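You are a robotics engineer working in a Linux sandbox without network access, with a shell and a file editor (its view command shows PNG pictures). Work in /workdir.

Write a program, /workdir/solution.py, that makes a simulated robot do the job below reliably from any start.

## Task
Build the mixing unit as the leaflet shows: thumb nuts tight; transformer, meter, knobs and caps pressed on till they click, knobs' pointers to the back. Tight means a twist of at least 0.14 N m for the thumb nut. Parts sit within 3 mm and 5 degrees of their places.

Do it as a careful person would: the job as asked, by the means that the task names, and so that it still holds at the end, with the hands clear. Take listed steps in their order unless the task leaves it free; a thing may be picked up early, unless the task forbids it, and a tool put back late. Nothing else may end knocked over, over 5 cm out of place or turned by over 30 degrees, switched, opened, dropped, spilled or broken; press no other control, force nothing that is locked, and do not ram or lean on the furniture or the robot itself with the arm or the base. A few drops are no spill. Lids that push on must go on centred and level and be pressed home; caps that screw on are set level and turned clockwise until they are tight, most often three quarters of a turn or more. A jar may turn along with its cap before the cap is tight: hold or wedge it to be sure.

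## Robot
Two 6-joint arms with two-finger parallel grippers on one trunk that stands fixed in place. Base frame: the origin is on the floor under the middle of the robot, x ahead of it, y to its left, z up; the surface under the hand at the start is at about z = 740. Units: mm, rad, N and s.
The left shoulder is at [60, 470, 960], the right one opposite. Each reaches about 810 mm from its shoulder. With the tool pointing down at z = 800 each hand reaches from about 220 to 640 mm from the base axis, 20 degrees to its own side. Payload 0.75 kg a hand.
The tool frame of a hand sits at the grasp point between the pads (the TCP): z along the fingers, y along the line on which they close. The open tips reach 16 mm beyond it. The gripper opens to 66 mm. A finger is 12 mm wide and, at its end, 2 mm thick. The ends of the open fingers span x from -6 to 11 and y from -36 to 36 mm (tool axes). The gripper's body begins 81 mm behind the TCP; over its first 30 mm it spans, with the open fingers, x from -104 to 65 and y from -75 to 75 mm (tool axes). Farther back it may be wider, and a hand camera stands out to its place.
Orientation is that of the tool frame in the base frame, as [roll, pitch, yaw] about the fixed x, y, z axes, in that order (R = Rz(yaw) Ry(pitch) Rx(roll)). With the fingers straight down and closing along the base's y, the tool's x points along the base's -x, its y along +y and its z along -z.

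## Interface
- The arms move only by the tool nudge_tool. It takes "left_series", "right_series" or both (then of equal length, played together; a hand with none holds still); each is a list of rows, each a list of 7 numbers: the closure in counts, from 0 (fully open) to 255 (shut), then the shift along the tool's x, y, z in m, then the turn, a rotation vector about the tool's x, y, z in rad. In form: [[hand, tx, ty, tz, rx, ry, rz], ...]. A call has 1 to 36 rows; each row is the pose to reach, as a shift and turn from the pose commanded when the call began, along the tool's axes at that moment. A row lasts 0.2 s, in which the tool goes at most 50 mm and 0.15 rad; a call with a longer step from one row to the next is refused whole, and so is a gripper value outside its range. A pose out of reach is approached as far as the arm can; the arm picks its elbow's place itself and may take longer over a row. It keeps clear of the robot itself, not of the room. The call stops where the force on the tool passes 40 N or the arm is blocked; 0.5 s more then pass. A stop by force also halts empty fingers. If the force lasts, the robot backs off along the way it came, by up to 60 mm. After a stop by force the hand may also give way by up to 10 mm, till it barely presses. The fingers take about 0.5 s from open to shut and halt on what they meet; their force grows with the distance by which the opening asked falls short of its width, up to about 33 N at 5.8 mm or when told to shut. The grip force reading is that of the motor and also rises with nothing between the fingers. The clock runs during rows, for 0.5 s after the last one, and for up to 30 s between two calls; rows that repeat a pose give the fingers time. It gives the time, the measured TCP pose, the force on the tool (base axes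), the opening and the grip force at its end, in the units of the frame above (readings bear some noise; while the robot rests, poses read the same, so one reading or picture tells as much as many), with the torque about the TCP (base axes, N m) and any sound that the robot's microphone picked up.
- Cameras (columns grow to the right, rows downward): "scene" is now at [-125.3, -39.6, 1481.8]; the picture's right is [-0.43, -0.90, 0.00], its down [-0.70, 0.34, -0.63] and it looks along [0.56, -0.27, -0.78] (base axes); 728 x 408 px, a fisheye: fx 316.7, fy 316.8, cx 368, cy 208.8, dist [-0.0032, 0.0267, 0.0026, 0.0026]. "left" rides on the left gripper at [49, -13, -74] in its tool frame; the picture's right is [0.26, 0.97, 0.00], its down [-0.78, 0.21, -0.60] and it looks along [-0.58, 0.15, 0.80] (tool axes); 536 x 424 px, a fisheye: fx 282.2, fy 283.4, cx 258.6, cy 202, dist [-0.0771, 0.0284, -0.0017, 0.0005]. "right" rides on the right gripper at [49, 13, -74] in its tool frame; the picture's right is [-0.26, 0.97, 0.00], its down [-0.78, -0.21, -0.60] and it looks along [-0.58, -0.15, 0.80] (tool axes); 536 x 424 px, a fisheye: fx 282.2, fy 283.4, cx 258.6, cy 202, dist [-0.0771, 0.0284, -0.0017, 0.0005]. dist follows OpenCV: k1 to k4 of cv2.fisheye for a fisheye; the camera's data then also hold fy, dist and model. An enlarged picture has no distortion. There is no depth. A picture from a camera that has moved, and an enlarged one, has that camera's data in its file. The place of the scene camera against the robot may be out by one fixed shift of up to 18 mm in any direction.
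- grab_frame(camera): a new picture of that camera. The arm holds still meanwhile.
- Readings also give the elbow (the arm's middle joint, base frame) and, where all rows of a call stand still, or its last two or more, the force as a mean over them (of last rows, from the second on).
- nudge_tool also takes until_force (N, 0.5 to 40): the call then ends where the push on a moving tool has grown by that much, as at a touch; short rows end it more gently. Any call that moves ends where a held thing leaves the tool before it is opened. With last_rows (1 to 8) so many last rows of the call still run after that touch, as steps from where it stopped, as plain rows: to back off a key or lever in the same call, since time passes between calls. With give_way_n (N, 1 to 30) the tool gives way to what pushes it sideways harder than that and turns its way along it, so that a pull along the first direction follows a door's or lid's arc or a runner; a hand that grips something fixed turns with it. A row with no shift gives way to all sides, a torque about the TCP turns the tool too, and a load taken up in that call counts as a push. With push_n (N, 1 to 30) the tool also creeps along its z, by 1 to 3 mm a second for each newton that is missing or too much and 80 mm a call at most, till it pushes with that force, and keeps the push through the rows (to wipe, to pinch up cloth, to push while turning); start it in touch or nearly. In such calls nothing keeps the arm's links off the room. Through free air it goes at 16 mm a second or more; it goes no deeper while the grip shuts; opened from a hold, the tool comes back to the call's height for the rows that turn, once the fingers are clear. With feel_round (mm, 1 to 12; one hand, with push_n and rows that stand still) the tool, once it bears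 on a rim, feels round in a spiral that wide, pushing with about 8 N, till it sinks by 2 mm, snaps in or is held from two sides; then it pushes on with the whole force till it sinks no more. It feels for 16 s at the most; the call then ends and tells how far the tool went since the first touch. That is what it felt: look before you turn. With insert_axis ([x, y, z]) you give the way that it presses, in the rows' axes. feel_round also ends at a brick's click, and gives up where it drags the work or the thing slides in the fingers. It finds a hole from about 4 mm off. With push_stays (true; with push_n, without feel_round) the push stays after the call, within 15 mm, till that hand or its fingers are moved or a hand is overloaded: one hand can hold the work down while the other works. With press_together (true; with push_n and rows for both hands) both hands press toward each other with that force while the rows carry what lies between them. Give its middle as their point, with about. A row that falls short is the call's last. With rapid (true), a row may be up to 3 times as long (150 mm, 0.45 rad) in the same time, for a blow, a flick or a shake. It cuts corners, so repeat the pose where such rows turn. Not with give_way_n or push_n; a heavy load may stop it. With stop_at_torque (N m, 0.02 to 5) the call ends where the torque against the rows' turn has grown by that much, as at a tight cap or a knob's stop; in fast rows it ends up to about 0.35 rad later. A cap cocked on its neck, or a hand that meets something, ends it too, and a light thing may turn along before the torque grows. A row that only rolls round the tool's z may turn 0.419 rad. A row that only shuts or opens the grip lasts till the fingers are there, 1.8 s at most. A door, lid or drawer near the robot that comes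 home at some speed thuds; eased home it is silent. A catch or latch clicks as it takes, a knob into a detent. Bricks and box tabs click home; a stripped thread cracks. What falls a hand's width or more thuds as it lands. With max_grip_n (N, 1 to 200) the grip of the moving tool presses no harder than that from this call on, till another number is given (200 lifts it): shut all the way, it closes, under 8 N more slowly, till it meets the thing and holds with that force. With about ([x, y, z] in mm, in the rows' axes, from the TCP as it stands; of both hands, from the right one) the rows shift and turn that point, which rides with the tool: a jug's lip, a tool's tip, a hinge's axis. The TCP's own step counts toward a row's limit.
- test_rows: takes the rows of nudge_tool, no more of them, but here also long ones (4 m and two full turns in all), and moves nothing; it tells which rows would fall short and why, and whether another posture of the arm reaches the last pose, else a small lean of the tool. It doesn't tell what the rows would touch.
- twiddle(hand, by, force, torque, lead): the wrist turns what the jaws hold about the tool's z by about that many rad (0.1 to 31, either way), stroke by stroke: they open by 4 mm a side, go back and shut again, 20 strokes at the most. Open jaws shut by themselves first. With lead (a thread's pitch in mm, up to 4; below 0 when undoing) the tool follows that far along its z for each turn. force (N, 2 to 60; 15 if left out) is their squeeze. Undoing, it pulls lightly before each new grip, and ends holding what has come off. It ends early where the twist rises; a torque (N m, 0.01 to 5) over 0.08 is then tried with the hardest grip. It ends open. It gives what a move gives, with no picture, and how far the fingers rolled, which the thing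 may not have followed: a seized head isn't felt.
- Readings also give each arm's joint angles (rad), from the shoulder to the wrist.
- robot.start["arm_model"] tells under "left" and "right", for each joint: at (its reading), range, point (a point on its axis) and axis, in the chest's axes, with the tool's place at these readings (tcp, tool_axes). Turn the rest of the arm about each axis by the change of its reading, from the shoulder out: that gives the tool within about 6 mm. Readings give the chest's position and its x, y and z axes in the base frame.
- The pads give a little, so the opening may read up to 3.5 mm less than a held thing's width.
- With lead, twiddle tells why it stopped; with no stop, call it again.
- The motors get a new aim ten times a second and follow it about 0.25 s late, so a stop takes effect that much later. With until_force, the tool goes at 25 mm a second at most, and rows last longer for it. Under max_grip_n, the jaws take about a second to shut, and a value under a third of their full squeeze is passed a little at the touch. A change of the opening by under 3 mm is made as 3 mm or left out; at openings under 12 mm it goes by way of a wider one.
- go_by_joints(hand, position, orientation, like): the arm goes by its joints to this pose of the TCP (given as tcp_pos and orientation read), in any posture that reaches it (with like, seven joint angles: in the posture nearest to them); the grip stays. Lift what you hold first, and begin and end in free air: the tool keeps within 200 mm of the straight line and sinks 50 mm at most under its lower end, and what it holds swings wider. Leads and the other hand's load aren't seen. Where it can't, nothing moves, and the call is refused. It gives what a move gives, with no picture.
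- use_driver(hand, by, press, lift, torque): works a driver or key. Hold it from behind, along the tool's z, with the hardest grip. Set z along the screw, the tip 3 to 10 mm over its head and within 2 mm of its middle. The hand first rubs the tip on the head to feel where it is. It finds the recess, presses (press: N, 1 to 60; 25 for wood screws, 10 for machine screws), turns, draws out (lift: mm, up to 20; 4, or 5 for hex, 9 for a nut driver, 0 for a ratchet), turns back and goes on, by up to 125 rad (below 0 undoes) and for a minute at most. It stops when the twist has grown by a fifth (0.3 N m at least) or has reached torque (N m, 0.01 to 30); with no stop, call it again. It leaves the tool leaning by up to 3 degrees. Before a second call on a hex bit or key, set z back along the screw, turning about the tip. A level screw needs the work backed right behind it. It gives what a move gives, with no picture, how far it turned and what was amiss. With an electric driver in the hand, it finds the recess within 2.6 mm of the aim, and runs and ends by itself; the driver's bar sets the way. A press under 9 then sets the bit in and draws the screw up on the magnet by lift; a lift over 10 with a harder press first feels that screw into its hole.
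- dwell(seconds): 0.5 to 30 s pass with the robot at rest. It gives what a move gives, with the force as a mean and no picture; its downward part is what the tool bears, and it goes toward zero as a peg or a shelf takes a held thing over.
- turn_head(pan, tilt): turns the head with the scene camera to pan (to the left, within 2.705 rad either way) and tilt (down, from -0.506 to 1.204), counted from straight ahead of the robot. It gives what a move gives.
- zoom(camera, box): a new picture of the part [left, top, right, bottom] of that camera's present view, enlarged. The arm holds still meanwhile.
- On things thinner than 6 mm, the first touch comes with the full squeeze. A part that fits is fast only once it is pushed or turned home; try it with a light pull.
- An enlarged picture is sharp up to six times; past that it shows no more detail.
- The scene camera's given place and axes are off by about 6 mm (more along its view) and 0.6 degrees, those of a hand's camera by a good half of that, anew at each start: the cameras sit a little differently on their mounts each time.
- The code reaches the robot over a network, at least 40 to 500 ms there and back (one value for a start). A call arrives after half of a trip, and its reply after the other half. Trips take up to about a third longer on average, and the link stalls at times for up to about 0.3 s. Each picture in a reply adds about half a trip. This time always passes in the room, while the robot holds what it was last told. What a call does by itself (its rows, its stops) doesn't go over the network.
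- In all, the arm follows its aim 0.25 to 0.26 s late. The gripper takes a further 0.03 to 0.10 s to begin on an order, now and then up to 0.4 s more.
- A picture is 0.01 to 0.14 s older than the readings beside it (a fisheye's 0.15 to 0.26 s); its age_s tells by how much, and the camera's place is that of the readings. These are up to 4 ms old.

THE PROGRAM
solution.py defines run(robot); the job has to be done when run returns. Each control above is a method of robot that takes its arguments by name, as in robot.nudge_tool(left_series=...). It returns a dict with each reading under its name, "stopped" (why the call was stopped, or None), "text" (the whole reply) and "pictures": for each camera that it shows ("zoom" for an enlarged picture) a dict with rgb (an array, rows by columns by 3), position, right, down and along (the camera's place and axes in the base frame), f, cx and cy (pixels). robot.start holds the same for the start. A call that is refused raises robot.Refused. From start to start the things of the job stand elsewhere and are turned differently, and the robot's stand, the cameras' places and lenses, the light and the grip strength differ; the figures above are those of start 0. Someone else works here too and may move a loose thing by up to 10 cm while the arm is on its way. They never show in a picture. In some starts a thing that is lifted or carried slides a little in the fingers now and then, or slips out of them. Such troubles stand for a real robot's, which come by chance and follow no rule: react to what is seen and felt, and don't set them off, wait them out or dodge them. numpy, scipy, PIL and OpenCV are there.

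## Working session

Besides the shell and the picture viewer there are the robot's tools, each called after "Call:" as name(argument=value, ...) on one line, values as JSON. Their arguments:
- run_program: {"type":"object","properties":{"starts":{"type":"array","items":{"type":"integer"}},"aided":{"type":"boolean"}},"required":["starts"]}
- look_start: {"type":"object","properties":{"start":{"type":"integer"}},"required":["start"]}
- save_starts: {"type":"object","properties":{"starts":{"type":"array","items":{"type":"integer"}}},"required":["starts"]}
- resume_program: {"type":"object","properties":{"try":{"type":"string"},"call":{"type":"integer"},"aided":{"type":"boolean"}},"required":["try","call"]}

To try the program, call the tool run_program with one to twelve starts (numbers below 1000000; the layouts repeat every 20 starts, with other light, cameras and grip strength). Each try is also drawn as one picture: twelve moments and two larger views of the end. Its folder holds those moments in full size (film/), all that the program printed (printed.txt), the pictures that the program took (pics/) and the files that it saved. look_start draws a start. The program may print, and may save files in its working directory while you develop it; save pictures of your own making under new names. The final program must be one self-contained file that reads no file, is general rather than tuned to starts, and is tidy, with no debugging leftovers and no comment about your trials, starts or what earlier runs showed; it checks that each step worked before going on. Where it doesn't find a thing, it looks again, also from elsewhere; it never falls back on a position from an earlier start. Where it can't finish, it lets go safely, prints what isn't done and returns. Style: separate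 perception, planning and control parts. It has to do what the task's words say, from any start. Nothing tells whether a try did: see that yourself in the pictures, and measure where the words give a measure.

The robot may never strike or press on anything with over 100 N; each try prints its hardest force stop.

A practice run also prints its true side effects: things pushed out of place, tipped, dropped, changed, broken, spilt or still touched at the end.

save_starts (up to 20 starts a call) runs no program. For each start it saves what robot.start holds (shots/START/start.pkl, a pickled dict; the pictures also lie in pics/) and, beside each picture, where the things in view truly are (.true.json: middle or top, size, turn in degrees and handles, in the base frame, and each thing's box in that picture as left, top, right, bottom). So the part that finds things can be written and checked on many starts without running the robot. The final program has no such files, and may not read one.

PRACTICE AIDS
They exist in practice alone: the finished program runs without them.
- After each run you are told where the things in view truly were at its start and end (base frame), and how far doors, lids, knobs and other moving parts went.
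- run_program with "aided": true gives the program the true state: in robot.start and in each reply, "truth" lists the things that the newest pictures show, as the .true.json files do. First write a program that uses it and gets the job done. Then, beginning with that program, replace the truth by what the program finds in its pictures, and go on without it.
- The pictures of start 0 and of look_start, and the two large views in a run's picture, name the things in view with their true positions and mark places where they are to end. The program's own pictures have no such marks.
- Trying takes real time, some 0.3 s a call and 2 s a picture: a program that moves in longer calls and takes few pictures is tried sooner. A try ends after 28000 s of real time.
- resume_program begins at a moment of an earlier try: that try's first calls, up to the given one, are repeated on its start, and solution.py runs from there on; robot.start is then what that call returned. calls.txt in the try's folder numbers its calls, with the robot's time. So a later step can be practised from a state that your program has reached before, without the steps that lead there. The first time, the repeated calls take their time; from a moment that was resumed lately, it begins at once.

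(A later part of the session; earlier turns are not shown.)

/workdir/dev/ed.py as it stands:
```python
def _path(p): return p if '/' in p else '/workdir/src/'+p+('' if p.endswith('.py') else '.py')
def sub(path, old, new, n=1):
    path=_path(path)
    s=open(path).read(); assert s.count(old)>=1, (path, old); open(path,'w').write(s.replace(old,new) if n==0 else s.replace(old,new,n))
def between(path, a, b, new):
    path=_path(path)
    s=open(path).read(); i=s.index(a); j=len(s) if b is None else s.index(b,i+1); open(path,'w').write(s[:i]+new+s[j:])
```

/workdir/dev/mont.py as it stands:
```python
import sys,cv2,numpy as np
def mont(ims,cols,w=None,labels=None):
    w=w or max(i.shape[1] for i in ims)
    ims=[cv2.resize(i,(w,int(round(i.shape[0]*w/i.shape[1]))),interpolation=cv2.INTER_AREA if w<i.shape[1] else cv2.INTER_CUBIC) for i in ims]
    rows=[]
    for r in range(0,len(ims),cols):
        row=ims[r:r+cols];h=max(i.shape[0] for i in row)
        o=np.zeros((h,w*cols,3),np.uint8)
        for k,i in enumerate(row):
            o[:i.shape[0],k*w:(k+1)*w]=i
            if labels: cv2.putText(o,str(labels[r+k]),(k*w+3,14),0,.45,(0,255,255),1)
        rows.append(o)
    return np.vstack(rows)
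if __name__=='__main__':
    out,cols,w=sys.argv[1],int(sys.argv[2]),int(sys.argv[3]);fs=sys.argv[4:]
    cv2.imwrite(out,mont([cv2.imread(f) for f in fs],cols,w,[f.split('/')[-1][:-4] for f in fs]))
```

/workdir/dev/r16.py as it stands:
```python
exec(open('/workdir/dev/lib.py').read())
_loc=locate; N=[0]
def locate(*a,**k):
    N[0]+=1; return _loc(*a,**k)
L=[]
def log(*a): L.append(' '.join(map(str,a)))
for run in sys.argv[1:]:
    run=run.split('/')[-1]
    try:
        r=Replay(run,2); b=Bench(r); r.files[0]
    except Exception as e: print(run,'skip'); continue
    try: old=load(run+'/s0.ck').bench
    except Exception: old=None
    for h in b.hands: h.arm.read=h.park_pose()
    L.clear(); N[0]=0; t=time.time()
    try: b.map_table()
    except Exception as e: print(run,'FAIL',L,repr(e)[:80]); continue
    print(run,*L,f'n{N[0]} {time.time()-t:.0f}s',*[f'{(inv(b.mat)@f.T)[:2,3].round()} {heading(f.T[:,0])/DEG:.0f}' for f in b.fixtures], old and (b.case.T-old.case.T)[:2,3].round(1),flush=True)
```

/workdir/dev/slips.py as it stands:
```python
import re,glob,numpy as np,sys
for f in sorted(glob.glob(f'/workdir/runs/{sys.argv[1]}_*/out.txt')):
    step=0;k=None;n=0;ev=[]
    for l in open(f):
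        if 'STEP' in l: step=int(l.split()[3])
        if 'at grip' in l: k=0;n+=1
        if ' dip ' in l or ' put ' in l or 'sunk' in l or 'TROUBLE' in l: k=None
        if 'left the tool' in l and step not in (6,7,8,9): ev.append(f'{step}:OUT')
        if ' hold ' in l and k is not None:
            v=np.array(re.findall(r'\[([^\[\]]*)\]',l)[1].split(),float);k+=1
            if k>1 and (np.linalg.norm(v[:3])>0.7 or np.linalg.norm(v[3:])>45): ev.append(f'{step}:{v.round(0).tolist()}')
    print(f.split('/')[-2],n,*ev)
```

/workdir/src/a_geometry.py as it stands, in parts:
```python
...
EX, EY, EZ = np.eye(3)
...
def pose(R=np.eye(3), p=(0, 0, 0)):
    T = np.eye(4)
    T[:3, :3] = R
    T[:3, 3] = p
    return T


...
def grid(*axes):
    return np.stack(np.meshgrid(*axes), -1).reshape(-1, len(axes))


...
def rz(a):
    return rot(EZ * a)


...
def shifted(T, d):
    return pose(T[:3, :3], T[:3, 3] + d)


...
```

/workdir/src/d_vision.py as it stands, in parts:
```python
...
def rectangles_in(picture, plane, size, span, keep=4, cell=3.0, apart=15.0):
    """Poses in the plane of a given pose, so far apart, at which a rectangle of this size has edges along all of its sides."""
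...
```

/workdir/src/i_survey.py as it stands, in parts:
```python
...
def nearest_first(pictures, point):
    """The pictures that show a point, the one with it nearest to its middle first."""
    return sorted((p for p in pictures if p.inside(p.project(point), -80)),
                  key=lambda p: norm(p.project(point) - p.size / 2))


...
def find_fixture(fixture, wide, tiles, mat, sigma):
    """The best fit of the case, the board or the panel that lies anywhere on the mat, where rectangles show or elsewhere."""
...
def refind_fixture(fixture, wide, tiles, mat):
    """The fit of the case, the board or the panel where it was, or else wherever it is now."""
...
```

```bash
cd /workdir && python3 - <<'E'
exec(open('/workdir/dev/ed.py').read())
between('i_survey','def find_fixture(','def refind_fixture(','''def find_fixture(fixture, wide, tiles, mat, sigma):
    """The best fit of the case, the board or the panel that lies anywhere on the mat, where rectangles show or elsewhere.

    From afar the case looks much the same half turned, so in doubt its front is the side that faces the robot.
    """
    def starts():
        plane = pose(p=mat[:3, 3] + EZ * fixture.rim)
        for keep, apart in ((3, 15), (12, 70)):
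            for T in rectangles_in(wide, plane, fixture.size, 560, keep, 4.0, apart):
                yield shifted(T, -fixture.rim * EZ), 12
        for place in grid([-80, -27, 27, 80], np.arange(-318, 320, 53), [0]):
            yield mat @ pose(p=place), 50

    def merit(fit):
        return fit.score + 0.04 * fit.T[0, 0]

    best = None
    for T, reach in starts():
        views = nearest_first(tiles, T[:3, 3])
        fits = [locate(fixture.shape, T @ pose(rz(half_turn)), views, sigma, reach) for half_turn in (0, np.pi) if views]
        best = max((fit for fit in (best, *fits) if fit and fit.count > 150), key=merit, default=None)
        if best and merit(best) > 0.79:
            break
    return best


''')
E
python3 dev/r16.py 042_start204 037_start175 | cut -c1-200; cat src/p_job.py
```

```text
042_start204 map 0.94 [0.8, 0.85, 0.98] n102 15s [11. -1.] 0 [ 76. 304.] 0 [  71. -301.] 0 [0.1 0. ]
037_start175 map 0.94 [0.76, 0.85, 0.99] n20 5s [11. -1.] -0 [ 76. 304.] -0 [  71. -300.] -0 [-0.1  0. ]
# =====================================================================================
# The job, step by step
# =====================================================================================

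BOARD_PLACE, PANEL_PLACE = pose(p=(0, 0, BOARD_LEVEL)), pose(p=(0, 0, PANEL_LEVEL))
UPRIGHT_REACH = 573.0
FARTHEST_FORWARD, FARTHEST_RIGHT = 70.0, 70.0
TRIES = 6


class Job:
    def __init__(self, bench):
        self.bench, self.case, self.hand = bench, bench.case, bench.right
        self.troubled = False
        self.slid = np.zeros(3)
        self.mounted = {}
        self.clicked = set()

    def steps(self):
        """What is to be done, in the leaflet's order."""
        def fitting(step, seats):
            return [(f"the {seat.name} at {seat.place[:2, 3]}", partial(step, seat)) for seat in seats]

        return ([(f"the {hand.name} hand's calibration", hand.calibrate) for hand in self.bench.hands]
                + [("the board", self.seat_board)] + fitting(self.press_on, BOARD_SEATS)
                + [("the panel", self.seat_panel)] + fitting(self.screw_on, NUT_SEATS)
                + fitting(self.press_on, KNOB_SEATS + CAP_SEATS) + [("the unit's return to its place", self.push_case_back)])

    def attempt(self, step):
        """Tries a step a few times; gives whether it got done."""
        for _ in range(TRIES):
            try:
                if self.troubled:
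                    self.bench.recover()
                    self.troubled = False
                step()
                return True
            except (Trouble, self.bench.robot.Refused) as trouble:
                print(f"Trouble: {trouble}.")
                log('TROUBLE', trouble)
                self.troubled = True
        return False

    def stud_reach(self, T):
        """How far the right arm has to reach for the farthest stud of the case."""
        return np.linalg.norm((apply(T, np.c_[STUDS, np.zeros(4)]) - self.hand.arm.shoulder)[:, :2], axis=1).max()

    def slide_case(self, goal, way):
        """Has either hand slide the case along one of its axes."""
        case, start, around = self.case, self.case.T, self.bench.obstacles()
        for hand in self.bench.hands[::-1]:
            for P in shoving_poses(case, way):
                if (can_reach_in(hand.arm, start @ P, FULL_OPENING, around)
                        and can_reach_in(hand.arm, goal @ P, FULL_OPENING, around[:2])):
                    hand.shove(case, goal, way, P)
                    self.slid += (inv(start) @ case.T)[:3, 3]
                    return
        raise Trouble("the case is out of reach")

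    def draw_case_near(self, way=-EX, limit=FARTHEST_FORWARD):
        """Slides the case till the upright right hand reaches all of its studs, but not off the mat."""
        mat = self.bench.mat
        for _ in range(3):
            square = pose(mat[:3, :3], self.case.T[:3, 3])
            for needed in range(0, 200, 2):
                goal = square @ pose(p=way * needed)
                place = (inv(mat) @ goal)[:3, 3]
                if way @ place > limit or (place[0] < 22 and self.stud_reach(goal) < UPRIGHT_REACH):
                    break
            log('case needs', needed, way)
            if needed < 14:
                return
            self.slide_case(goal, way)

    def push_case_back(self):
        for axis in (EY, EX):
            if -axis @ self.slid > 15:
                self.slide_case(self.case.T @ pose(p=-axis * self.slid), axis)
        if self.slid.min() < -30:
            raise Trouble("the unit did not slide back")

    def plan_move(self, hand, fixture, grips, start, goal):
        around = self.bench.obstacles(fixture)
        return next(carries(hand.arm, start, grips, seat_goals(goal, 2 * np.pi),
                            around + [(fixture.shape, start)], around + [(fixture.shape, goal)]), None)

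    def plan_board(self, start):
        return self.plan_move(self.hand, self.bench.board, board_grips("right"), start, self.case.T @ BOARD_PLACE)

    def bring_board_near(self, cost):
        """Has the left hand set the board down where the right hand takes it at less than this cost, if it can."""
        bench, board = self.bench, self.bench.board
        options = []
        for shift in grid([0, -15, -30, -45], [-30, -45, -60, -85], [0]):
            T = shifted(board.T, bench.mat[:3, :3] @ shift)
            if distance_to(bench.things(board), footprint(board, T)) > 8:
                first, second = self.plan_move(bench.left, board, board_grips("left"), board.T, T), self.plan_board(T)
                if first and second and second.cost < cost:
                    options.append((0.5 * first.cost + second.cost, first))
        if options:
            plan = min(options, key=lambda option: option[0])[1]
            log('near', plan.goal[:2, 3] - board.T[:2, 3], angle_between(plan.grip.G[:3, 2], -EZ) / DEG)
            bench.left.take(board, plan.grip)
            bench.left.put_down(plan.goal)

    def lower_into_case(self, fixture, plan, place, entry, clearance, aside):
        hand = self.hand
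        log('grip', plan.cost, angle_between(plan.grip.G[:3, 2], -EZ) / DEG)
        hand.take(fixture, plan.grip)
        hand.carry_to(shifted(plan.goal, aside))
        hand.sight(self.case, hand.check_hold()[0])
        hand.enter_fixture(place, entry, clearance, aside)
        hand.let_go()
        self.bench.fixtures.remove(fixture)
        self.case.shape.add(fixture.shape, place[:3, 3])
        self.case.shape.drop_covered_edges()

    def seat_board(self):
        board = self.bench.board
        self.draw_case_near()
        plan = self.plan_board(board.T)
        if not plan or plan.cost > 1.7:
            self.bring_board_near(plan.cost - 0.3 if plan else np.inf)
            plan = self.plan_board(board.T)
        if not plan:
            raise Trouble("the board is out of reach")
        self.lower_into_case(board, plan, BOARD_PLACE, PEG_TOP - BOARD_LEVEL, 4.5, EZ * 18)

    def seat_panel(self):
        panel = self.bench.panel
        self.draw_case_near()
        plan = self.plan_move(self.hand, panel, panel_grips(), panel.T, self.case.T @ PANEL_PLACE)
        if not plan:
            raise Trouble("the panel is out of reach")
        self.lower_into_case(panel, plan, PANEL_PLACE, STUD_TOP - PANEL_LEVEL + 0.7, 9.5, np.array([15, 90, 18]))

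    def plan_fit(self, part, seat, leans):
        if part.tilt > STEEP:
            return None
        goals = seat_goals(self.case.T @ seat.place, part.kind.period)
        grips = part_grips(part, leans)
        return next(carries(self.hand.arm, part.T, grips, goals, self.bench.obstacles(), self.bench.obstacles(part)), None)

    def relays(self, part, T):
        """The ways for either hand to take a part that lies at T and leave it on a free spot, the best first."""
        bench, moved = self.bench, Part(part.kind, part.colour, T)
        spots = free_spots(self.hand.arm, bench.mat, bench.things(part), moved.centre)
        around = bench.obstacles(part)
        for grips in (usual_grips, slanting_grips):
            yield from heapq.merge(*(carries(hand.arm, T, grips(moved), resting_goals(part.kind, spots),
                                             around + [(part.shape, T)], around)
                                     for hand in bench.hands), key=lambda plan: plan.cost)

    def plan_relay(self, part):
        """A move that leaves a part upright, or else one after which it can be set upright."""
        tried = []
        for plan in islice(self.relays(part, part.T), 300):
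            if stands(plan.goal):
                return plan
            if len(tried) < 12 and all(gap(plan.goal, other.goal)[1] > 0.6 for other in tried[-4:]):
                tried.append(plan)
                if any(stands(after.goal) for after in islice(self.relays(part, plan.goal), 1)):
                    return plan
        if not tried:
            raise Trouble(f"the {part.name} is out of reach")
        return tried[np.random.randint(len(tried))]

    def make_ready(self, seat):
        """Has a part laid anew till the right hand can take it for its seat; gives the part and the plan for that."""
        for moves in range(7):
            part = self.bench.find(seat)
            plan = self.plan_fit(part, seat, UPRIGHT_LEANS[:None if moves else 3])
            if plan:
                return part, plan
            if self.bench.inspect_neighbours(part):
                continue
            plan = self.plan_relay(part)
            log('relay', part.name, plan.hand, round(plan.cost, 2), [round(angle_between((T @ plan.grip.G)[:3, 2], -EZ) / DEG) for T in (part.T, plan.goal)], plan.goal[:3, 3], plan.goal[2, 2])
            hand = getattr(self.bench, plan.hand)
            hand.take(part, plan.grip)
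            hand.put_down(plan.goal)
        raise Trouble(f"the {seat.name} does not come to stand within reach")

    def set_on(self, seat):
        """Fetches a part for a seat that has none yet, and sets it on."""
        hand = self.hand
        if seat in self.mounted:
            self.mounted[seat].T = self.case.T @ seat.place
            return
        part, plan = self.make_ready(seat)
        log('fit', part.name, round(plan.cost, 2), round(angle_between(plan.grip.G[:3, 2], -EZ) / DEG))
        hand.take(part, plan.grip)
        clicks = hand.arm.clicks
        hand.enter_part(seat, inv(self.case.T) @ plan.goal)
        self.mounted[seat] = part
        if hand.arm.clicks > clicks:
            self.clicked.add(seat)
        hand.let_go()

    def look_at_seat(self, seat, expected=np.inf):
        """The pose of the part on a seat against its place. That it stands higher than expected has to show from all sides.

        One that has not clicked and can't be seen there is lost.
        """
        bench, hand, part = self.bench, self.hand, self.mounted[seat]
        middle = apply(self.case.T @ seat.place, part.kind.middle)
        views = (plan_view(hand.arm, hand.camera.mount, middle, bench.obstacles(), [], side) for side in (-EX, EY, -EY))
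        here, offsets = hand.arm.tool, []
        for T in chain([here] * (norm(here[:3, 3] - middle) < 90), (T for T in views if T is not None)):
            if T is not here:
                hand.travel(T)
                hand.arm.open_to(50)
            offset = hand.look_at_mounted(part, seat)
            offsets += [] if offset is None else [offset]
            if offsets and offsets[-1][2, 3] < expected:
                break
        if offsets or seat in self.clicked:
            return min(offsets, key=lambda offset: offset[2, 3], default=np.eye(4))
        bench.parts.remove(self.mounted.pop(seat))
        bench.lost_at = middle
        raise Trouble(f"the {part.name} has not stayed on its seat")

    def correct_pointer(self, seat, offset):
        """Turns a knob that sits on its shaft with this offset, if its pointer is not well to the back."""
        hand, knob = self.hand, self.mounted[seat]
        for _ in range(2):
            plan = abs(rotvec(offset)[2]) > 3 * DEG and self.plan_fit(knob, seat, UPRIGHT_LEANS)
            if plan:
                hand.grasp(knob, plan.grip)
                try:
                    hand.turn_pointer(hand.sight(self.case) @ seat.place)
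                finally:
                    hand.let_go()
                offset = self.look_at_seat(seat)
        if abs(rotvec(offset)[2]) > 5 * DEG:
            raise Trouble(f"the {seat.name} does not point to the back")

    def join(self, seat):
        part = self.mounted[seat]
        self.bench.parts.remove(part)
        self.bench.open_seats.remove(seat)
        self.case.shape.add(part.shape, seat.place[:3, 3])

    def press_on(self, seat):
        self.draw_case_near()
        self.set_on(seat)
        if seat not in self.clicked and self.hand.press_top(self.mounted[seat], self.look_at_seat(seat)[2, 3]):
            self.clicked.add(seat)
        limit = min(seat.entry - 1, 2.5) if seat in self.clicked else 0.6
        offset = self.look_at_seat(seat, limit)
        if offset[2, 3] > limit:
            self.clicked.discard(seat)
            raise Trouble(f"the {seat.name} has not gone home")
        if seat in KNOB_SEATS:
            self.correct_pointer(seat, offset)
        self.join(seat)

    def screw_on(self, seat):
        self.draw_case_near()
        self.draw_case_near(-EY, FARTHEST_RIGHT)
        free = 0.0 if seat in self.mounted else NUT_FREE_RUN
        self.set_on(seat)
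        self.look_at_seat(seat)
        self.hand.screw_down(self.mounted[seat], free)
        if self.look_at_seat(seat, 2.5)[2, 3] > 2.5:
            raise Trouble("the thumb nut has seized before it is down")
        self.join(seat)

    def leave(self):
        """Puts down what the hands still hold, and takes them clear."""
        self.attempt(lambda: [hand.park() for hand in self.bench.hands])


def run(robot):
    robot = wrapped(robot)
    bench = Bench(robot)
    try:
        bench.survey()
    except Trouble as trouble:
        print(f"Nothing is done: {trouble}.")
        return
    carry_out(Job(bench), 0)


def carry_out(job, first):
    steps = job.steps()
    for k in range(first, len(steps)):
        log('STEP', k, steps[k][0])
        if not job.attempt(steps[k][1]):
            print(f"Not done: {steps[k][0]} and the {len(steps) - k - 1} steps after it.")
            break
        checkpoint(f's{k}', job)
    job.leave()
    log('END', k)
```

```bash
cd /workdir && for x in "201 204" "203 253" "207 310" "208 968" "208 299"; do set -- $x; echo "== $x"; grep -v settle runs/042_start$1/out.txt | grep -B7 -m1 "^\[$2 .*TROUBLE" | cut -c1-170; done
```

```text
== 201 204
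[179 395s] case needs 0 [-1. -0. -0.]
[187 403s]     view left ('meter', 0.93, 114, array([361.3, 113. , 759.5]), 91, 2, 0)
[192 408s]     view left ('meter', 0.96, 224, array([360. , 112.7, 760. ]), 90, 131, 78)
[192 409s] relay meter left 2.43 [35, 42] [340.35  31.7  751.08] 0.9702957262759965
[198 413s]     track 0.95 [ 0.6  -0.26 -0.1  -1.87  1.12 -0.87]
[202 419s]     at grip [  4.77  -2.53  14.19 -31.34  27.9   37.61]
[202 419s]     shut 40.7 31.4
[204 422s] TROUBLE the fingers did not close on the meter as they should
== 203 253
[225 406s]     track 0.82 [  0.8   -0.04  -1.17  -7.98 -15.18  -4.07]
[228 407s]     at grip [-0.19 -0.07 -0.25 -1.14  1.06  0.38]
[233 412s]     hold 0.89 [  0.38   0.27  -1.88 -34.21   7.78 -53.  ] 31.5
[237 416s]     put [-0.09  1.15  0.58 11.25 -2.04 -6.94]
[245 425s]     view left ('meter', 0.9, 205, array([323.6,  44.4, 764.4]), 0, 140, 78)
[245 425s] fit meter 0.21 0
[253 434s]     track 0.01 [   4.     -1.55   -0.      1.37    3.62 -164.31]
[253 434s] TROUBLE the meter is not where it was
== 207 310
[294 567s] case needs 0 [-1. -0. -0.]
[294 567s] case needs 0 [-0. -1. -0.]
[299 572s]     view right ('thumb nut', 0.88, 78, array([ 345.7, -393.5,  756.5]), 0, 68, 120)
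[299 572s] fit thumb nut 0.19 0
[304 576s]     track 0.87 [  0.35  -0.32   0.    13.56   6.12 100.43]
[307 578s]     at grip [ 0.2  -0.59 -0.73 -0.26  1.35  0.25]
[308 579s]     shut 0.0 21.55
[310 580s] TROUBLE the fingers did not close on the thumb nut as they should
== 208 968
[942 1949s]     hold 0.96 [ 0.58  0.07 -0.4  15.33 27.76  3.74] 20.6
[946 1955s]     put [-2.67  1.98  0.59  9.79 11.51  1.42]
[954 1962s]     view left ('thumb nut', 0.87, 81, array([318.4,  48.5, 756.4]), 0, 64, 120)
[954 1962s] fit thumb nut 0.17 0
[962 1972s]     track 0.86 [-1.09  0.9   0.08  0.36 -0.83  2.03]
[966 1975s]     at grip [-0.71 -1.31 -4.47 -6.14 -2.23  2.5 ]
[966 1975s]     shut 34.6 21.55
[968 1979s] TROUBLE the fingers did not close on the thumb nut as they should
== 208 299
[281 533s] STEP 4 the transformer at [58. 26.]
[281 533s] case needs 0 [-1. -0. -0.]
[287 539s]     view left ('transformer', 0.84, 80, array([404. , 188.4, 759.7]), 0, 50, 99)
[287 540s] relay transformer left 0.74 [0, 0] [371.75  17.8  748.04] 1.0
[292 544s]     track 0.88 [-0.08 -0.29  0.21 -1.17 -2.41 -1.24]
[295 546s]     at grip [ 0.05 -0.19  1.22 -0.61 -0.97 -0.78]
[299 551s]     hold 0.3 [  4.65  -0.35  -0.14  11.16 -19.01  -0.01] 20.6
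[299 551s] TROUBLE the transformer is not in the hand as it should be
```

```bash
cd /workdir && ls runs/042_start201/ov | grep -E '^0(19|20)'; ls runs/042_start208/ov | grep -E '^0(29|96|30)'; for x in "201 204" "203 253" "207 310" "208 968" "208 299"; do set -- $x; echo "== $x"; grep -v settle runs/042_start$1/out.txt | grep -A9 -m1 "^\[$2 .*TROUBLE" | grep -v refound| cut -c1-130 | tail -n +2; done; python3 dev/slips.py 042 | head -30
```

```text
0192_view.jpg
0198_track.jpg
0292_track.jpg
0299_hold.jpg
0962_track.jpg
== 201 204
[212 440s] parts [('yellow fader cap', [350.0, -624.0, 756.0], 2), ('blue fader cap', [414.0, -490.0, 756.0], 1), ('red fader cap'
[212 440s] case needs 0 [-1. -0. -0.]
[218 448s]     view left ('meter', 0.94, 117, array([362.1, 111. , 759.4]), 91, 1, 0)
[223 453s]     view left ('meter', 0.97, 227, array([361.3, 110.5, 760. ]), 90, 133, 79)
[223 454s] relay meter left 2.42 [35, 42] [340.35  31.7  751.08] 0.9702957262759965
[229 458s]     track 0.95 [ 0.21  0.01 -0.27 -0.99  2.66  1.85]
[231 460s]     at grip [-0.87 -0.04 -1.33  3.27 -4.51 -7.76]
== 203 253
[261 453s] parts [('red gain knob', [358.0, -439.0, 756.0], 0), ('red fader cap', [298.0, -491.0, 756.0], 1), ('blue gain knob', [
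[261 453s] case needs 0 [-1. -0. -0.]
[266 465s]     view left ('meter', 0.37, 12, array([302.2,  35.9, 762.2]), 87, 23, 0)
[271 471s]     view left ('meter', 0.88, 163, array([371.2, 127.8, 765.1]), 0, 85, 37)
[276 477s]     view left ('thumb nut', 0.88, 81, array([424.4, 155. , 756.4]), 0, 68, 120)
[276 477s] fit meter 1.09 24
[284 483s]     track 0.91 [-0.24  0.14 -0.68 10.21 -3.85 -5.51]
== 207 310
[318 591s] parts [('red gain knob', [407.0, -602.0, 756.0], 0), ('blue fader cap', [339.0, -495.0, 756.0], 1), ('yellow fader cap'
[318 591s] case needs 0 [-1. -0. -0.]
[318 591s] case needs 0 [-0. -1. -0.]
[323 596s]     view right ('thumb nut', 0.88, 79, array([ 331. , -452.8,  756.4]), 0, 64, 119)
[323 596s] fit thumb nut 0.2 0
[328 599s]     track 0.9 [   0.26   -0.58    0.03  -12.41   -3.86 -227.81]
[331 601s]     at grip [-0.6   0.42 -0.49 -0.14  8.55  6.01]
[335 605s]     hold 0.96 [-1.08  0.15  0.78 -3.18  0.57  0.01] 20.3
== 208 968
[976 1992s] parts [('yellow fader cap', [309.0, -558.0, 756.0], 0), ('blue fader cap', [295.0, -446.0, 754.0], 36), ('blue gain kn
[976 1992s] case needs 0 [-1. -0. -0.]
[976 1992s] case needs 0 [-0. -1. -0.]
[981 1998s]     view left ('thumb nut', 0.88, 81, array([318.1,  48.8, 756.4]), 0, 71, 120)
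[981 1998s] fit thumb nut 0.16 0
[989 2007s]     track 0.92 [-0.81  0.54  0.1   9.67  4.79 88.25]
[992 2009s]     at grip [-0.27 -0.89  0.06 -2.72 -3.4  -0.72]
[997 2015s]     hold 0.95 [  0.52  -0.04   0.31 -14.48   2.63  -0.1 ] 20.3
== 208 299
[307 563s] parts [('yellow fader cap', [309.0, -558.0, 756.0], 0), ('blue fader cap', [295.0, -446.0, 754.0], 36), ('blue gain kno
[311 573s]     put [-0.87 -1.72  9.45 -4.81 -0.93 -1.77]
[313 575s] case needs 0 [-1. -0. -0.]
[319 581s]     view left ('transformer', 0.79, 71, array([369.9,  15.8, 759.9]), 0, 44, 99)
[319 582s] fit transformer 0.4 0
[327 590s]     track 0.82 [-0.68  0.44 -0.08  0.15  5.82 33.82]
[330 592s]     at grip [-0.31  0.35  0.71 -1.12  2.4  -0.44]
042_start201 25 2:[0.0, -0.0, 0.0, 11.0, 73.0, -2.0] 3:[-1.0, 0.0, 0.0, -15.0, 35.0, -186.0] 10:[0.0, 0.0, 3.0, -8.0, 4.0, -33.0] 13:[0.0, -0.0, 1.0, -2.0, 1.0, -34.0]
042_start203 24 8:[-0.0, 1.0, 0.0, -2.0, -2.0, 0.0]
042_start204 21
042_start206 0
042_start207 21 5:[0.0, 1.0, 1.0, 5.0, 3.0, 12.0] 16:[-0.0, 0.0, 1.0, -19.0, 16.0, -7.0] 18:[0.0, 0.0, 1.0, 27.0, -17.0, 10.0]
042_start208 24 3:OUT 3:[3.0, 1.0, 3.0, 27.0, -18.0, -28.0] 4:[0.0, -0.0, -1.0, 13.0, -12.0, 0.0] 6:[0.0, 0.0, 1.0, 0.0, -1.0, 0.0] 15:[1.0, 0.0, 1.0, 19.0, 4.0, 28.0] 16:[-0.0, -0.0, 1.0, -17.0, 11.0, 9.0]
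042_start209 22 4:[-0.0, 0.0, -1.0, 11.0, -21.0, -0.0] 17:[0.0, -0.0, -1.0, 9.0, 2.0, 12.0]
042_start210 22 7:[1.0, -0.0, 2.0, -1.0, 17.0, 0.0]
042_start213 21 5:OUT 5:[0.0, -0.0, 1.0, 60.0, 83.0, 103.0] 8:[1.0, 0.0, 1.0, -8.0, 7.0, 5.0] 11:[0.0, -0.0, -0.0, -6.0, -5.0, 45.0] 13:[-1.0, -0.0, -0.0, 3.0, -54.0, 11.0]
042_start214 23 2:[0.0, -0.0, -0.0, 17.0, 48.0, -7.0] 3:[3.0, 0.0, -0.0, -13.0, -22.0, -190.0]
```

```bash
cd /workdir && grep -v settle runs/042_start204/out.txt | awk -F'[][ ]' '$2>=755 && $2<=1010' | grep -v "refound\|sight\|withheld" | cut -c1-230 | sed 's/np.float64//g'
```

```text
[760 1456s] parts [('yellow fader cap', [392.0, -579.0, 756.0], 1), ('red gain knob', [373.0, -486.0, 756.0], 0), ('blue fader cap', [281.0, -490.0, 756.0], 3), ('red fader cap', [314.0, -646.0, 756.0], 2), ('yellow gain knob', [2
[760 1456s] case needs 0 [-1. -0. -0.]
[760 1456s] case needs 0 [-0. -1. -0.]
[765 1461s]     view left ('thumb nut', 0.89, 82, array([293.9,  47. , 756.4]), 0, 67, 120)
[765 1461s] fit thumb nut 0.22 12
[773 1468s]     track 0.83 [  -0.01    1.15    0.4     5.93   -5.89 -165.52]
[776 1470s]     at grip [ 0.82  0.34 -0.38  1.39 -6.72 -0.19]
[781 1474s]     hold 0.97 [-0.64  0.03 -1.02 -8.97  0.61  1.88] 20.7
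[786 1479s]     hold 0.96 [ 0.14  0.03 -0.03 -4.96  6.39  0.98] 20.7
[786 1479s]     seat 0.84 60 [-0.12  0.87 -0.  ] [0.09 0.04 0.15]
[792 1485s]    dip (0, 0) sunk 3.66 [-0.71 -0.46  5.84 -0.86  7.93  2.85] [-0.1, -0.2, -2.0]
[793 1488s]    sunk [-0.37 -0.46  3.75 -0.37  6.02  0.73]
[795 1490s]     hold 0.95 [ 0.06  0.03 -0.01 -6.24 -1.41  1.37] 20.3
[799 1495s]    mounted thumb nut [0.91, 0.91, 0.92] [-0.36  1.04  3.79  3.79  9.18 -0.01] [([516.0, -368.0, 806.0], [799.0, 812.0], 49.0, 0)]
[815 1527s]    stroke 0.92 [ 0.56  0.09 -0.07] 5.5 [0.03, -0.23, 0.0] 19.5
[825 1555s]    stroke 0.91 [-0.4  -1.17 -1.05] 5.5 [-0.12, 0.05, 0.03] 19.5
[835 1579s]    stroke 0.92 [-0.46 -1.87 -1.64] 5.5 [0.11, -0.03, 0.05] 19.5
[844 1607s]    stroke 0.91 [-0.5  -2.49 -2.67] 5.5 [-0.22, 0.02, 0.03] 19.5
[853 1636s]    stroke 0.92 [-1.15 -3.15 -2.86] 5.6 [-0.08, 0.04, 0.03] 19.5
[862 1658s]    stroke 0.91 [-0.8  -3.72 -3.75] 3.4 [0.01, 0.18, 0.05] 19.5
[875 1698s]    not tight 2.2 [0.0, 0.04, 0.07, 0.03, 0.02, 0.01, 0.05, 0.03, 0.02, -0.01, 0.02, -0.03, -0.01, 0.03] 19.5
[884 1706s]    stroke 0.87 [-0.06 -4.16 -4.27] 0.0 [0.12, 0.02, 0.02] 19.5
[892 1716s]    stroke 0.83 [ 0.07 -4.36 -4.33] 0.0 [0.04, 0.14, -0.01] 19.5
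[900 1726s]    stroke 0.8 [ 0.45 -4.41 -4.4 ] 0.0 [0.07, 0.2, 0.01] 19.5
[908 1733s]    stroke 0.78 [ 0.91 -4.27 -4.29] 0.0 [0.03, -0.04, -0.03] 19.5
[916 1741s]    stroke 0.81 [ 1.19 -4.34 -4.34] 0.0 [0.07, -0.03, 0.03] 19.5
[924 1747s]    stroke 0.8 [ 1.31 -4.55 -4.4 ] 0.0 [0.08, -0.11, -0.01] 19.5
[931 1753s]    stroke 0.78 [ 1.42 -4.39 -4.23] 0.0 [0.04, -0.03, -0.02] 19.5
[939 1759s]    stroke 0.8 [ 1.68 -4.72 -4.23] 0.0 [0.01, 0.02, -0.02] 19.5
[940 1760s] TROUBLE the thumb nut does not get tight
[948 1771s] parts [('yellow fader cap', [392.0, -579.0, 756.0], 1), ('red gain knob', [373.0, -486.0, 756.0], 0), ('blue fader cap', [281.0, -490.0, 756.0], 3), ('red fader cap', [314.0, -646.0, 756.0], 2), ('yellow gain knob', [2
[948 1771s] case needs 0 [-1. -0. -0.]
[948 1771s] case needs 0 [-0. -1. -0.]
[953 1776s]    mounted thumb nut [0.92, 0.9, 0.34] [ 0.17  0.98 -0.79 -3.91  3.5  -0.04] [([517.0, -372.0, 802.0], [795.0, 808.0], -43.0, 0)]
[964 1785s]    stroke 0.91 [ 0.06 -0.74  0.18] 0.0 [-0.02, -0.05, -0.05] 20.3
[996 1880s]    tighten 5.1 [0.0, 0.04, 0.05, 0.03, 0.01, 0.04, 0.02, 0.02, 0.02, 0.04, 0.06, 0.04, 0.02, 0.05, 0.03, 0.06, 0.07, -0.01, 0.0, 0.05, 0.02, 0.03, 0.05, 0.01, 0.02, 0.0, 0.08, 0.05, 0.12, 0.16, 0.24, 0.25, 0.3] 19.5
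[1001 1884s]    mounted thumb nut [0.89, 0.89, 0.9] [-0.82  0.47  0.24 12.98  9.35 -0.08] [([516.0, -373.0, 801.0], [794.0, 807.0], 40.0, 0)]
[1001 1884s] CHECKPOINT s8 call 1001
[1001 1884s] STEP 9 the thumb nut at [-77. 117.]
[1001 1884s] case needs 0 [-1. -0. -0.]
[1001 1884s] case needs 0 [-0. -1. -0.]
[1007 1890s]     view left ('thumb nut', 0.93, 86, array([435.5, 187.8, 756.4]), 0, 77, 120)
[1007 1890s] relay thumb nut left 0.78 [0, 0] [314.96  34.79 748.02] 1.0
```

```bash
cd /workdir && sed -n 60,172p src/k_planning.py; grep -v settle runs/042_start209/out.txt | awk -F'[][ ]' '$2>=1470 && $2<=1560' | grep -v "refound\|sight\|withheld" | cut -c1-150 | head -40
```

```text
def finger_room(T, opening, obstacles, near=30.0):
    return distance_to(obstacles, apply(T, finger_points(opening)), near)


def joint_room(arm, T):
    """How far, in rad, a pose is from the ends of the joints' ranges; negative where it is out of reach."""
    T = shifted(T, arm.linkage.shoulder - arm.shoulder)
    spare = WRIST_REACH - norm(arm.linkage.wrist_offset(T))
    if spare < 0:
        return spare
    q = arm.linkage.inverse(T)
    return min((q - JOINT_RANGE[:, 0] - JOINT_MARGIN).min(), (JOINT_RANGE[:, 1] - q - JOINT_MARGIN).min(),
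               q[4] - 0.3, 1.7 - abs(q[3]))


def is_free(arm, T, opening, obstacles, room):
    return (joint_room(arm, T) > 0 and arm_room(arm, T, obstacles, room) >= room
            and finger_room(T, opening, obstacles, room) >= room)


def free_turn(arm, T, centre, sense, obstacles):
    """How far the hand can turn about the upright through a point; sense is 1 for clockwise and -1 for the other way."""
    def is_blocked(P):
        return abs(arm.linkage.inverse(P)[5]) > 2.8 or arm_room(arm, P, obstacles, 12) < 12

    angles = sense * np.arange(0, 5.8, 0.1)
    return next((a for a, b in zip(angles, angles[1:]) if is_blocked(turned(T, rz(-b), centre))), angles[-1])


def bearing(arm, point):
    return heading(point - arm.linkage.shoulder)


def view_pose(mount, point, distance, R, through=(14, 0, 16)):
    """The tool's pose at which its camera sees a point from this far, in line with a point of the tool."""
    eye = mount[:3, 3]
    return pose(R, point - R @ (eye + unit(through - eye) * distance))


def drawn_in(arm, towards, radius, height):
    return pose(tool_axes(towards), (arm.linkage.shoulder + rz(towards) @ (radius, 0, 0)) * (1, 1, 0) + EZ * height)


def way_room(arm, start, goal, obstacles, load):
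    """The least room for the arm, and for the fingers with their load, along the joints' straight way."""
    a, b = arm.calibration.joints_for(start), arm.calibration.joints_for(goal)
    shift, turn = gap(start, goal)[0], np.abs(b - a).max()
    carried = np.vstack([finger_points(arm.opening), *load])
    return np.min([(arm_room(arm, T, obstacles, 40), distance_to(obstacles, apply(T, carried), 40))
                   for T in map(arm.calibration.true_pose, np.linspace(a, b, int(np.ceil(max(shift / 15, turn / 0.12))) + 1))], 0)


def raised(arm, T, height):
    """A pose lifted to a height, and drawn towards the shoulder as far as the arm needs that."""
    T = shifted(T, EZ * max(height - T[2, 3], 0))
    inward = unit((arm.shoulder - T[:3, 3]) * (1, 1, 0))
    return next((P for P in (shifted(T, inward * d) for d in range(0, 50, 8)) if joint_room(arm, P) > 0), T)


def way_out(arm, T, height, obstacles, load):
    """Poses that lead up from T, to this height at least, and away from the walls, till there is room to swing."""
    for level in (height, T[2, 3] + 30, CRUISE_HEIGHT):
        P = raised(arm, T, max(level, height))
        if way_room(arm, P, P, obstacles, load).min() > CRUISE_ROOM + 4:
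            return [P]
    aside = (shifted(P, rz(towards) @ (36, 0, 15)) for towards in np.arange(8) * np.pi / 4)
    return [P, max((Q for Q in aside if joint_room(arm, Q) > 0), default=P,
                   key=lambda Q: min(arm_room(arm, Q, obstacles, 60), finger_room(Q, arm.opening, obstacles, 60)))]


def route(arm, goal, obstacles, load=()):
    """Poses that lead from where the arm is up into free air, across, and down to the goal; or None."""
    ends = (arm.tool, goal)
    near = [drawn_in(arm, bearing(arm, T[:3, 3]), 270, 960) for T in ends]
    middle = drawn_in(arm, arm.linkage.sense * 50 * DEG, 400, 950)
    best = (0.55, None)
    for height, stops in [(0, []), (CRUISE_HEIGHT, []), (CRUISE_HEIGHT + 40, []),
                          *((CRUISE_HEIGHT, stops) for stops in ([middle], near[:1], near[1:], near))]:
        up, down = (way_out(arm, T, height, obstacles, load) for T in ends)
        across = [up[-1], *stops, down[-1]]
        needed = np.clip(0.85 * np.min([way_room(arm, T, T, obstacles, load) for T in (up[-1], down[-1])], 0), 3, CRUISE_ROOM)
        share = np.min([way_room(arm, a, b, obstacles, load) / needed for a, b in zip(across, across[1:])])
        if share > best[0]:
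            best = (share, [*up, *stops, *down[::-1], goal])
        if share >= 1:
            break
    return best[1]


def calibration_views(arm, mount, targets, obstacles, count):
    """Pairs of a target and a pose that sees it, in postures as unlike each other as can be."""
    random = np.random.default_rng(0)
    views = []
    for tries in range(6000):
        if tries > 500 and len(views) > 60:
            break
        target = targets[random.integers(len(targets))]
        point = target.T[:3, 3] + EZ * 15
        ahead = bearing(arm, point)
        R = tool_axes(ahead + random.uniform(-2.6, 2.6), random.uniform(0, 40 * DEG), random.uniform(-np.pi, np.pi))
        T = view_pose(mount, point, random.uniform(200, 330), R)
        steep = unit(apply(T, mount[:3, 3]) - point)[2] > 0.62
        if steep and is_free(arm, T, FULL_OPENING, obstacles, 45):
            views.append((target, T))
    joints = np.array([arm.linkage.inverse(T) for _, T in views]) * (2, 2, 1.5, 1, 1, 0.4)
    chosen = [int(np.linalg.norm(joints - joints.mean(0), axis=1).argmin())]
    while len(chosen) < min(count, len(views)):
        chosen.append(int(np.linalg.norm(joints[:, None] - joints[chosen], axis=2).min(1).argmax()))
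    return [views[i] for i in chosen]


[1470 2551s]    dip (0.9, 0) sunk -2.5 [  2.22   1.25  12.8  -14.14  -6.91   3.78] [-1.3, -0.3, 7.6]
[1471 2557s]    circled -2.42 [  3.15   2.    12.72  -8.29 -11.06   4.39] [0.7, 1.0, 1.5]
[1477 2564s]    dip (-0.9, 0) sunk -2.02 [  0.51   0.83  12.32 -16.69   3.58   6.49] [-1.6, -0.5, 10.2]
[1478 2570s]    circled -2.26 [  2.15   2.77  12.56 -12.04  -3.57  10.36] [1.7, 2.7, 2.3]
[1485 2576s]    dip (0, 0.9) sunk -2.28 [  0.85   1.17  12.58 -21.46  12.71   5.98] [-2.0, -1.2, 7.1]
[1486 2581s]    circled -2.61 [  1.6    2.69  12.91 -16.64   8.52   7.55] [-1.5, -1.3, 0.0]
[1496 2590s]    dip (0, -0.9) sunk 3.81 [-1.07 -1.15  6.49 -7.94  8.83  1.99] [1.7, 1.1, 1.2]
[1497 2592s]    sunk [-0.82 -1.42  3.8  -8.9   5.95  1.65]
[1498 2595s]    press 8 [ 0.98  0.14  3.59  1.74 -6.05  0.82] [-1.5, -0.6, 8.9] 0
[1499 2598s]    press 15 [ 1.04  0.03  3.57  4.81 -5.06  0.78] [-1.2, -0.9, 8.9] 0
[1500 2601s]    press 22 [ 0.9   0.14  3.9   0.75 -6.3  -4.23] [-3.4, -3.1, 4.8] 0
[1501 2605s]    press 29 [ 0.97  0.03  3.58  2.81 -5.19 -2.27] [-1.6, -0.4, 7.2] 0
[1502 2607s]    >> nudge_tool stopped in row 7 (right hand): the force on the tool passed its limit at 41 N (the readings are from after the stop); th
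[1502 2607s]    press 35 [ 1.03  0.03  3.46  5.85 -5.31 -4.17] [-0.8, -0.6, 7.6] 0
[1505 2610s]     hold 0.68 [  0.28  -0.02  -0.71  19.05 -13.68  14.98] 20.8
[1511 2615s]    mounted green fader cap [0.89, 0.89, 0.89] [-0.43  0.07  1.54 12.49 21.   -9.34] [([395.0, -236.0, 803.0], [796.0, 811.0], 89.0, 0)]
[1517 2619s]    >> nudge_tool heard: snap
[1517 2619s]    press 8 [-0.74 -0.34 -0.45 -1.62  0.26  0.59] [-0.6, 0.2, -1.0] 1
[1522 2623s]    mounted green fader cap [0.88, 0.89, 0.45] [-0.64 -0.36  1.28 -2.   24.84 -5.79] [([395.0, -236.0, 803.0], [796.0, 811.0], 89.0, 0)]
[1522 2623s] CHECKPOINT s17 call 1522
[1522 2623s] STEP 18 the blue fader cap at [-36.1 -28. ]
[1522 2623s] case needs 0 [-1. -0. -0.]
[1527 2627s]     view right ('blue fader cap', 0.92, 138, array([ 345.9, -445.6,  755.3]), 1, 89, 125)
[1527 2627s] fit blue fader cap 0.01 0
[1532 2630s]     track 0.93 [  0.4   -0.36   0.06 -10.44  13.89 -25.86]
[1535 2631s]     at grip [-0.49 -0.12  0.85 -0.81  5.51 -3.05]
[1539 2634s]     hold 0.95 [   0.6    -0.04   -0.4     7.82    8.28 -145.56] 14.4
[1544 2639s]     hold 0.94 [-0.02 -0.11 -0.12  3.9  -6.41  6.58] 14.4
[1544 2639s]     seat 0.87 122 [-0.05  0.16 -0.02] [0.06 0.03 0.15]
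[1550 2644s]    dip (0, 0) sunk 2.59 [-1.12 -0.18  7.71  1.08  7.01 -3.07] [2.1, 1.1, -0.6]
[1551 2646s]    sunk [-1.2  -0.56  1.11  1.69  7.31 -4.28]
[1552 2649s]    >> nudge_tool heard: snap
[1552 2649s]    press 8 [ 0.36  0.15 -0.01  2.1  -3.84  2.36] [-0.8, 0.3, 2.2] 1
[1556 2653s]    mounted blue fader cap [0.94, 0.94, 0.94] [-0.47  0.59  1.03  9.34 12.91  7.18] [([410.0, -273.0, 803.0], [796.0, 811.0], -90.0, 0)]
[1556 2653s] CHECKPOINT s18 call 1556
[1556 2653s] STEP 19 the unit's return to its place
```

```bash
cd /workdir && grep -v settle runs/042_start209/out.txt | awk -F'[][ ]' '$2>=1405 && $2<=1470' | grep -v "refound\|withheld" | cut -c1-150 | head -30; ls runs/042_start209/ov | awk -F_ '$1>1415 && $1<1512' | tr '\n' ' '
```

```text
[1405 2468s]     at grip [-0.12  0.43  1.37 -0.01 -0.18  7.54]
[1410 2472s]     hold 0.88 [   2.69    0.11   -0.91  -10.26   32.95 -132.63] 14.4
[1415 2477s]     hold 0.91 [ 0.12  0.05 -0.23 -1.91 -6.44 -8.11] 14.4
[1415 2477s]     sight case [0.86] 952 [-0.42  0.15 -0.63  1.16 -2.24 -3.62]
[1415 2478s]     seat 0.71 237 [-0.1   0.44 -0.04] [0.05 0.03 0.14]
[1421 2484s]    dip (0, 0) sunk 2.38 [-1.18 -1.24  7.92 -6.02 10.43  5.73] [-2.1, -0.6, -1.0]
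[1422 2486s]    sunk [-1.19 -1.41  1.39 -4.61  6.77  6.75]
[1423 2489s]    >> nudge_tool heard: snap
[1423 2489s]    press 8 [ 0.18  0.25  0.2   0.05 -4.92  2.37] [0.1, 0.9, 0.7] 1
[1426 2491s]     sight case [0.8] 871 [  0.3   -0.88  -0.55  -7.7  -12.71   5.09]
[1427 2492s]    mounted yellow fader cap [0.94, 0.95, 0.63] [-0.5   0.15  1.71 -2.85  5.89 14.14] [([416.0, -201.0, 803.0], [796.0, 811.0], 90.0, 0)]
[1427 2492s] CHECKPOINT s16 call 1427
[1427 2492s] STEP 17 the green fader cap at [-52.1   8. ]
[1427 2492s] case needs 0 [-1. -0. -0.]
[1432 2497s]     view right ('green fader cap', 0.94, 135, array([ 277.1, -530.8,  747.6]), 2, 78, 125)
[1432 2497s] fit green fader cap 0.59 0
[1437 2501s]     track 0.88 [  0.91  -0.6    0.02 -15.57 -19.91  -8.44]
[1439 2502s]     at grip [-0.3  -0.    1.76  1.49 -0.16  0.8 ]
[1443 2507s]     hold 0.71 [   0.63    0.02   -2.14   11.52 -102.92 -198.65] 21.1
[1449 2514s]     hold 0.72 [ 0.26 -0.06 -0.85  8.73  2.3  11.99] 21.1
[1449 2514s]     sight case [0.85] 964 [ -0.16   0.46  -1.15   4.95 -21.1   -1.2 ]
[1449 2514s]     seat 0.7 232 [-0.58  0.02 -0.02] [0.04 0.04 0.14]
[1455 2521s]    dip (0, 0) sunk -2.65 [  1.55   0.03  12.95 -10.63  -5.83   7.75] [-2.3, -2.0, 9.2]
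[1456 2528s]    circled -2.83 [  2.73   1.2   13.13  -8.87 -10.09   6.16] [-0.4, 1.1, 2.2]
[1461 2534s]     hold 0.74 [-0.01 -0.07 -0.32 -1.8  -1.7  10.01] 20.8
[1461 2534s]     sight case [0.87] 965 [  0.08  -0.2   -0.97   3.37 -14.2   -0.09]
[1461 2534s]     seat 0.77 232 [-0.33  0.2   0.  ] [0.04 0.04 0.15]
[1464 2538s]    dip (0, 0) sunk -2.43 [ 1.23  0.77 12.73 -1.74 -0.85  1.43] [-3.9, -0.9, 5.1]
[1465 2545s]    circled -2.28 [ 2.11  2.38 12.58  2.08 -5.16  3.97] [1.1, 1.5, 2.6]
[1470 2551s]    dip (0.9, 0) sunk -2.5 [  2.22   1.25  12.8  -14.14  -6.91   3.78] [-1.3, -0.3, 7.6]
1426_sight.jpg 1427_mounted.jpg 1432_view.jpg 1437_track.jpg 1443_hold.jpg 1449_hold.jpg 1449_seat.jpg 1449_sight.jpg 1461_hold.jpg 1461_seat.jpg 1461_sight.jpg 1505_hold.jpg 1510_sight.jpg 1511_mounted.jpg 
```

```bash
cd /workdir && R=runs/042_start209/ov; python3 dev/mont.py /tmp/r73.png 3 440 $R/1410_hold.jpg $R/1437_track.jpg $R/1443_hold.jpg $R/1449_hold.jpg $R/1461_seat.jpg $R/1505_hold.jpg; sed -n 1,135p src/l_grips.py
```

```text
# =====================================================================================
# Planning: how to hold a thing, where to put it down, and from where to look at it
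# =====================================================================================

HOVER, FINGER_GAP = 38.0, 9.0
UPRIGHT_LEANS = np.array([0, 12, -12, 24, -24, 34]) * DEG
TURNING_LEANS = np.outer([1, -1], [0, 12, 24, 34, 42, 49, 56, 64, 75, 90, 110, 130, 150, 180]).ravel()[1:-1] * DEG
FINE_LEANS = np.arange(-54, 55, 6) * DEG
Plan = namedtuple("Plan", "cost hand grip goal")


class Grip:
    """The pose G of the tool in the frame of the thing that it holds, the pose in which it comes to it, and the width.

    The fingers come so many spare mm wider than that, and sink by so much more before they shut. Its rests are the
    turns in which the thing may be put down, each with a cost: upright, so near to it that it tips up, or lying.
    """

    spares, sink = (13, 8), 0.0

    def __init__(self, point, yaw, lean, width, cost=0.0, depth=0.0):
        R = tool_axes(yaw, lean, yaw)
        self.G = self.coming = pose(R, point + R[:, 2] * depth - R @ PAD)
        self.width, self.cost = width, cost
        self.rests = [(rz(yaw) @ ry(tilt * DEG) @ rz(-yaw), cost)
                      for tilt, cost in ((0, 0), (14, 0.2), (-14, 0.2), (90, 4), (-90, 4))]
        self.opening = None

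    def slanted(self, turn, cost):
        """The same grip for fingers that come turned by this rotation vector, and square the thing as they close."""
        other = copy.copy(self)
        other.coming, other.cost = turned(self.G, rot(turn), apply(self.G, PAD)), self.cost + cost
        return other

    def variants(self, up):
        """The grip itself and, where its fingers would close aslant, one that comes more level."""
        yield self
        line = self.G[:3, 1]
        if 4 * DEG < abs(np.arcsin(line @ up)) < 30 * DEG:
            yield self.slanted(unit(np.cross(up, line)) * np.clip(np.arcsin(line @ up), -13 * DEG, 13 * DEG), 0.4)


def board_grips(name):
    """Grips on flat bodies nearly level with the board's middle, across which it can't swing."""
    point, width = ((*MASTER_AT, 5.5), 15.7) if name == "right" else ((-14, CHANNELS["red"], 6.5), 11.7)
    for lean in np.arange(-32, 37, 4) * DEG:
        for yaw in (0, np.pi):
            yield Grip(point + EZ * 4 * abs(lean), yaw, lean, width)


def panel_grips():
    """Grips with the tips down on the plate, on the right handle's front leg, which leans flat against the lower finger."""
    for lean, cost in ((10, 0.0), (0, 0.15), (20, 0.15), (-10, 0.4)):
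        grip = Grip(np.array([-32.5, -117, 7.5]), 0.0, lean * DEG, 8.0, cost)
        grip.G = grip.coming = turned(grip.G, rx(TAPER), apply(grip.G, PAD))
        grip.spares, grip.sink = (9,), 6.0
        yield grip


def shoving_poses(case, way):
    """Poses of the open fingers 12 mm short of a wall of the case, first those that don't wedge on its rim."""
    half = abs(way[:2]) @ case.size / 2
    pulls = [(half - 3, -11), (half - 3, 0), *((-half, lean) for lean in (-11, 0, 12, 24, 36))]
    pushes = [(-half, lean) for lean in (20, 30, 10, 38, 46)]
    yaw, options = (0.0, pulls) if way[0] < 0 else (heading(way), pushes)
    for wall, lean in options:
        poses = (Grip(way * (wall - back) + EZ * 32, yaw, lean * DEG, 0.0).G for back in range(12, 50))
        yield from islice((P for P in poses if finger_room(P, FULL_OPENING, [(case.shape, np.eye(4))]) > 11), 1)


def part_grips(part, leans):
    """Grips on the sides of a part, leaning about the line on which the fingers close.

    A knob has twenty flats, and a corner at its pointer. Held by the corners it would turn in the fingers.
    """
    kind = part.kind
    first = 9 * DEG if part.period else heading(part.T[2, :3])
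    spins = first + np.arange(0, 360, (9 if part.tilt > STEEP else 18) if kind.is_round else 90) * DEG
    deepest = min(4.0, kind.middle[2] - 5)
    for spin in spins:
        crosswise = kind.period > 0 and abs(np.cos(spin)) < 0.45
        width = kind.size[0 if crosswise else 1]
        for lean in leans:
            for less in (0, 2.2, 4.4):
                cost = 0.06 * less ** 2 + 0.25 * crosswise
                yield from Grip(kind.middle, spin, lean, width, cost, deepest - less).variants(part.T[2, :3])


def end_grips(part):
    """Grips on the ends of a part that lies on its side, which serve to get it out of a tight place."""
    kind, up = part.kind, part.T[2, :3]
    if not kind.is_round:
        up = max((EX, -EX, EY, -EY), key=up.dot)
    for axis in (EZ, -EZ) if part.tilt > STEEP else ():
        ahead = unit(np.cross(axis, up))
        lying = pose(np.c_[ahead, axis, np.cross(ahead, axis)], EZ * kind.height / 2)
        for lean, less in grid(UPRIGHT_LEANS, [0, 3, 5.5, 7.5]):
            grip = Grip(np.zeros(3), 0.0, lean, kind.height, 0.5 + 0.03 * less ** 2, 5 - less)
            grip.G = grip.coming = lying @ grip.G
            grip.rests = [(lying[:3, :3].T, 4)]
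            yield from grip.variants(part.T[2, :3])


def usual_grips(part):
    return chain(part_grips(part, TURNING_LEANS), end_grips(part))


def slanting_grips(part):
    """Grips whose fingers come aslant and tip the part as they close; they serve where no other fits."""
    for grip in chain(part_grips(part, FINE_LEANS), end_grips(part)):
        for slant in (0, 7, -7, 14, -14) if grip.coming is grip.G else ():
            yield grip.slanted(grip.G[:3, 0] * slant * DEG, abs(slant) / 10)


def as_held(grip, T):
    """Where a thing that lay at T in the tool's frame lies once the fingers have squared it and drawn it between them."""
    point = apply(grip.G, PAD)
    T = turned(T, turn_onto(T[:3, :3] @ grip.G[:3, 1], EY), apply(T, point))
    return shifted(T, -EY * apply(T, point)[1])


def way_up(T):
    """The direction nearest to straight up in which the open fingers leave what is between them."""
    return unit(EZ - T[2, 1] * T[:3, 1])


def awkwardness(arm, poses):
    """A cost for each pose of the tool: it grows with the lean, the stretch of the arm and the turn of the wrist."""
    wrists = poses[:, :3, 3] - poses[:, :3, 2] * HAND + EZ * HOVER - arm.shoulder
    stretch = np.linalg.norm(wrists, axis=1)
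    lean = np.arccos(np.clip(-poses[:, 2, 2], -1, 1))
    turn = wrap(np.arctan2(-poses[:, 0, 1], poses[:, 1, 1]) - np.arctan2(wrists[:, 1], wrists[:, 0]))
    cost = 0.2 * lean + (lean / 0.8) ** 2 + 0.03 * turn ** 2 + (np.maximum(stretch - 550, 0) / 60) ** 2
    return np.where((stretch < WRIST_REACH) & (lean < 1.0), cost, np.inf)
```

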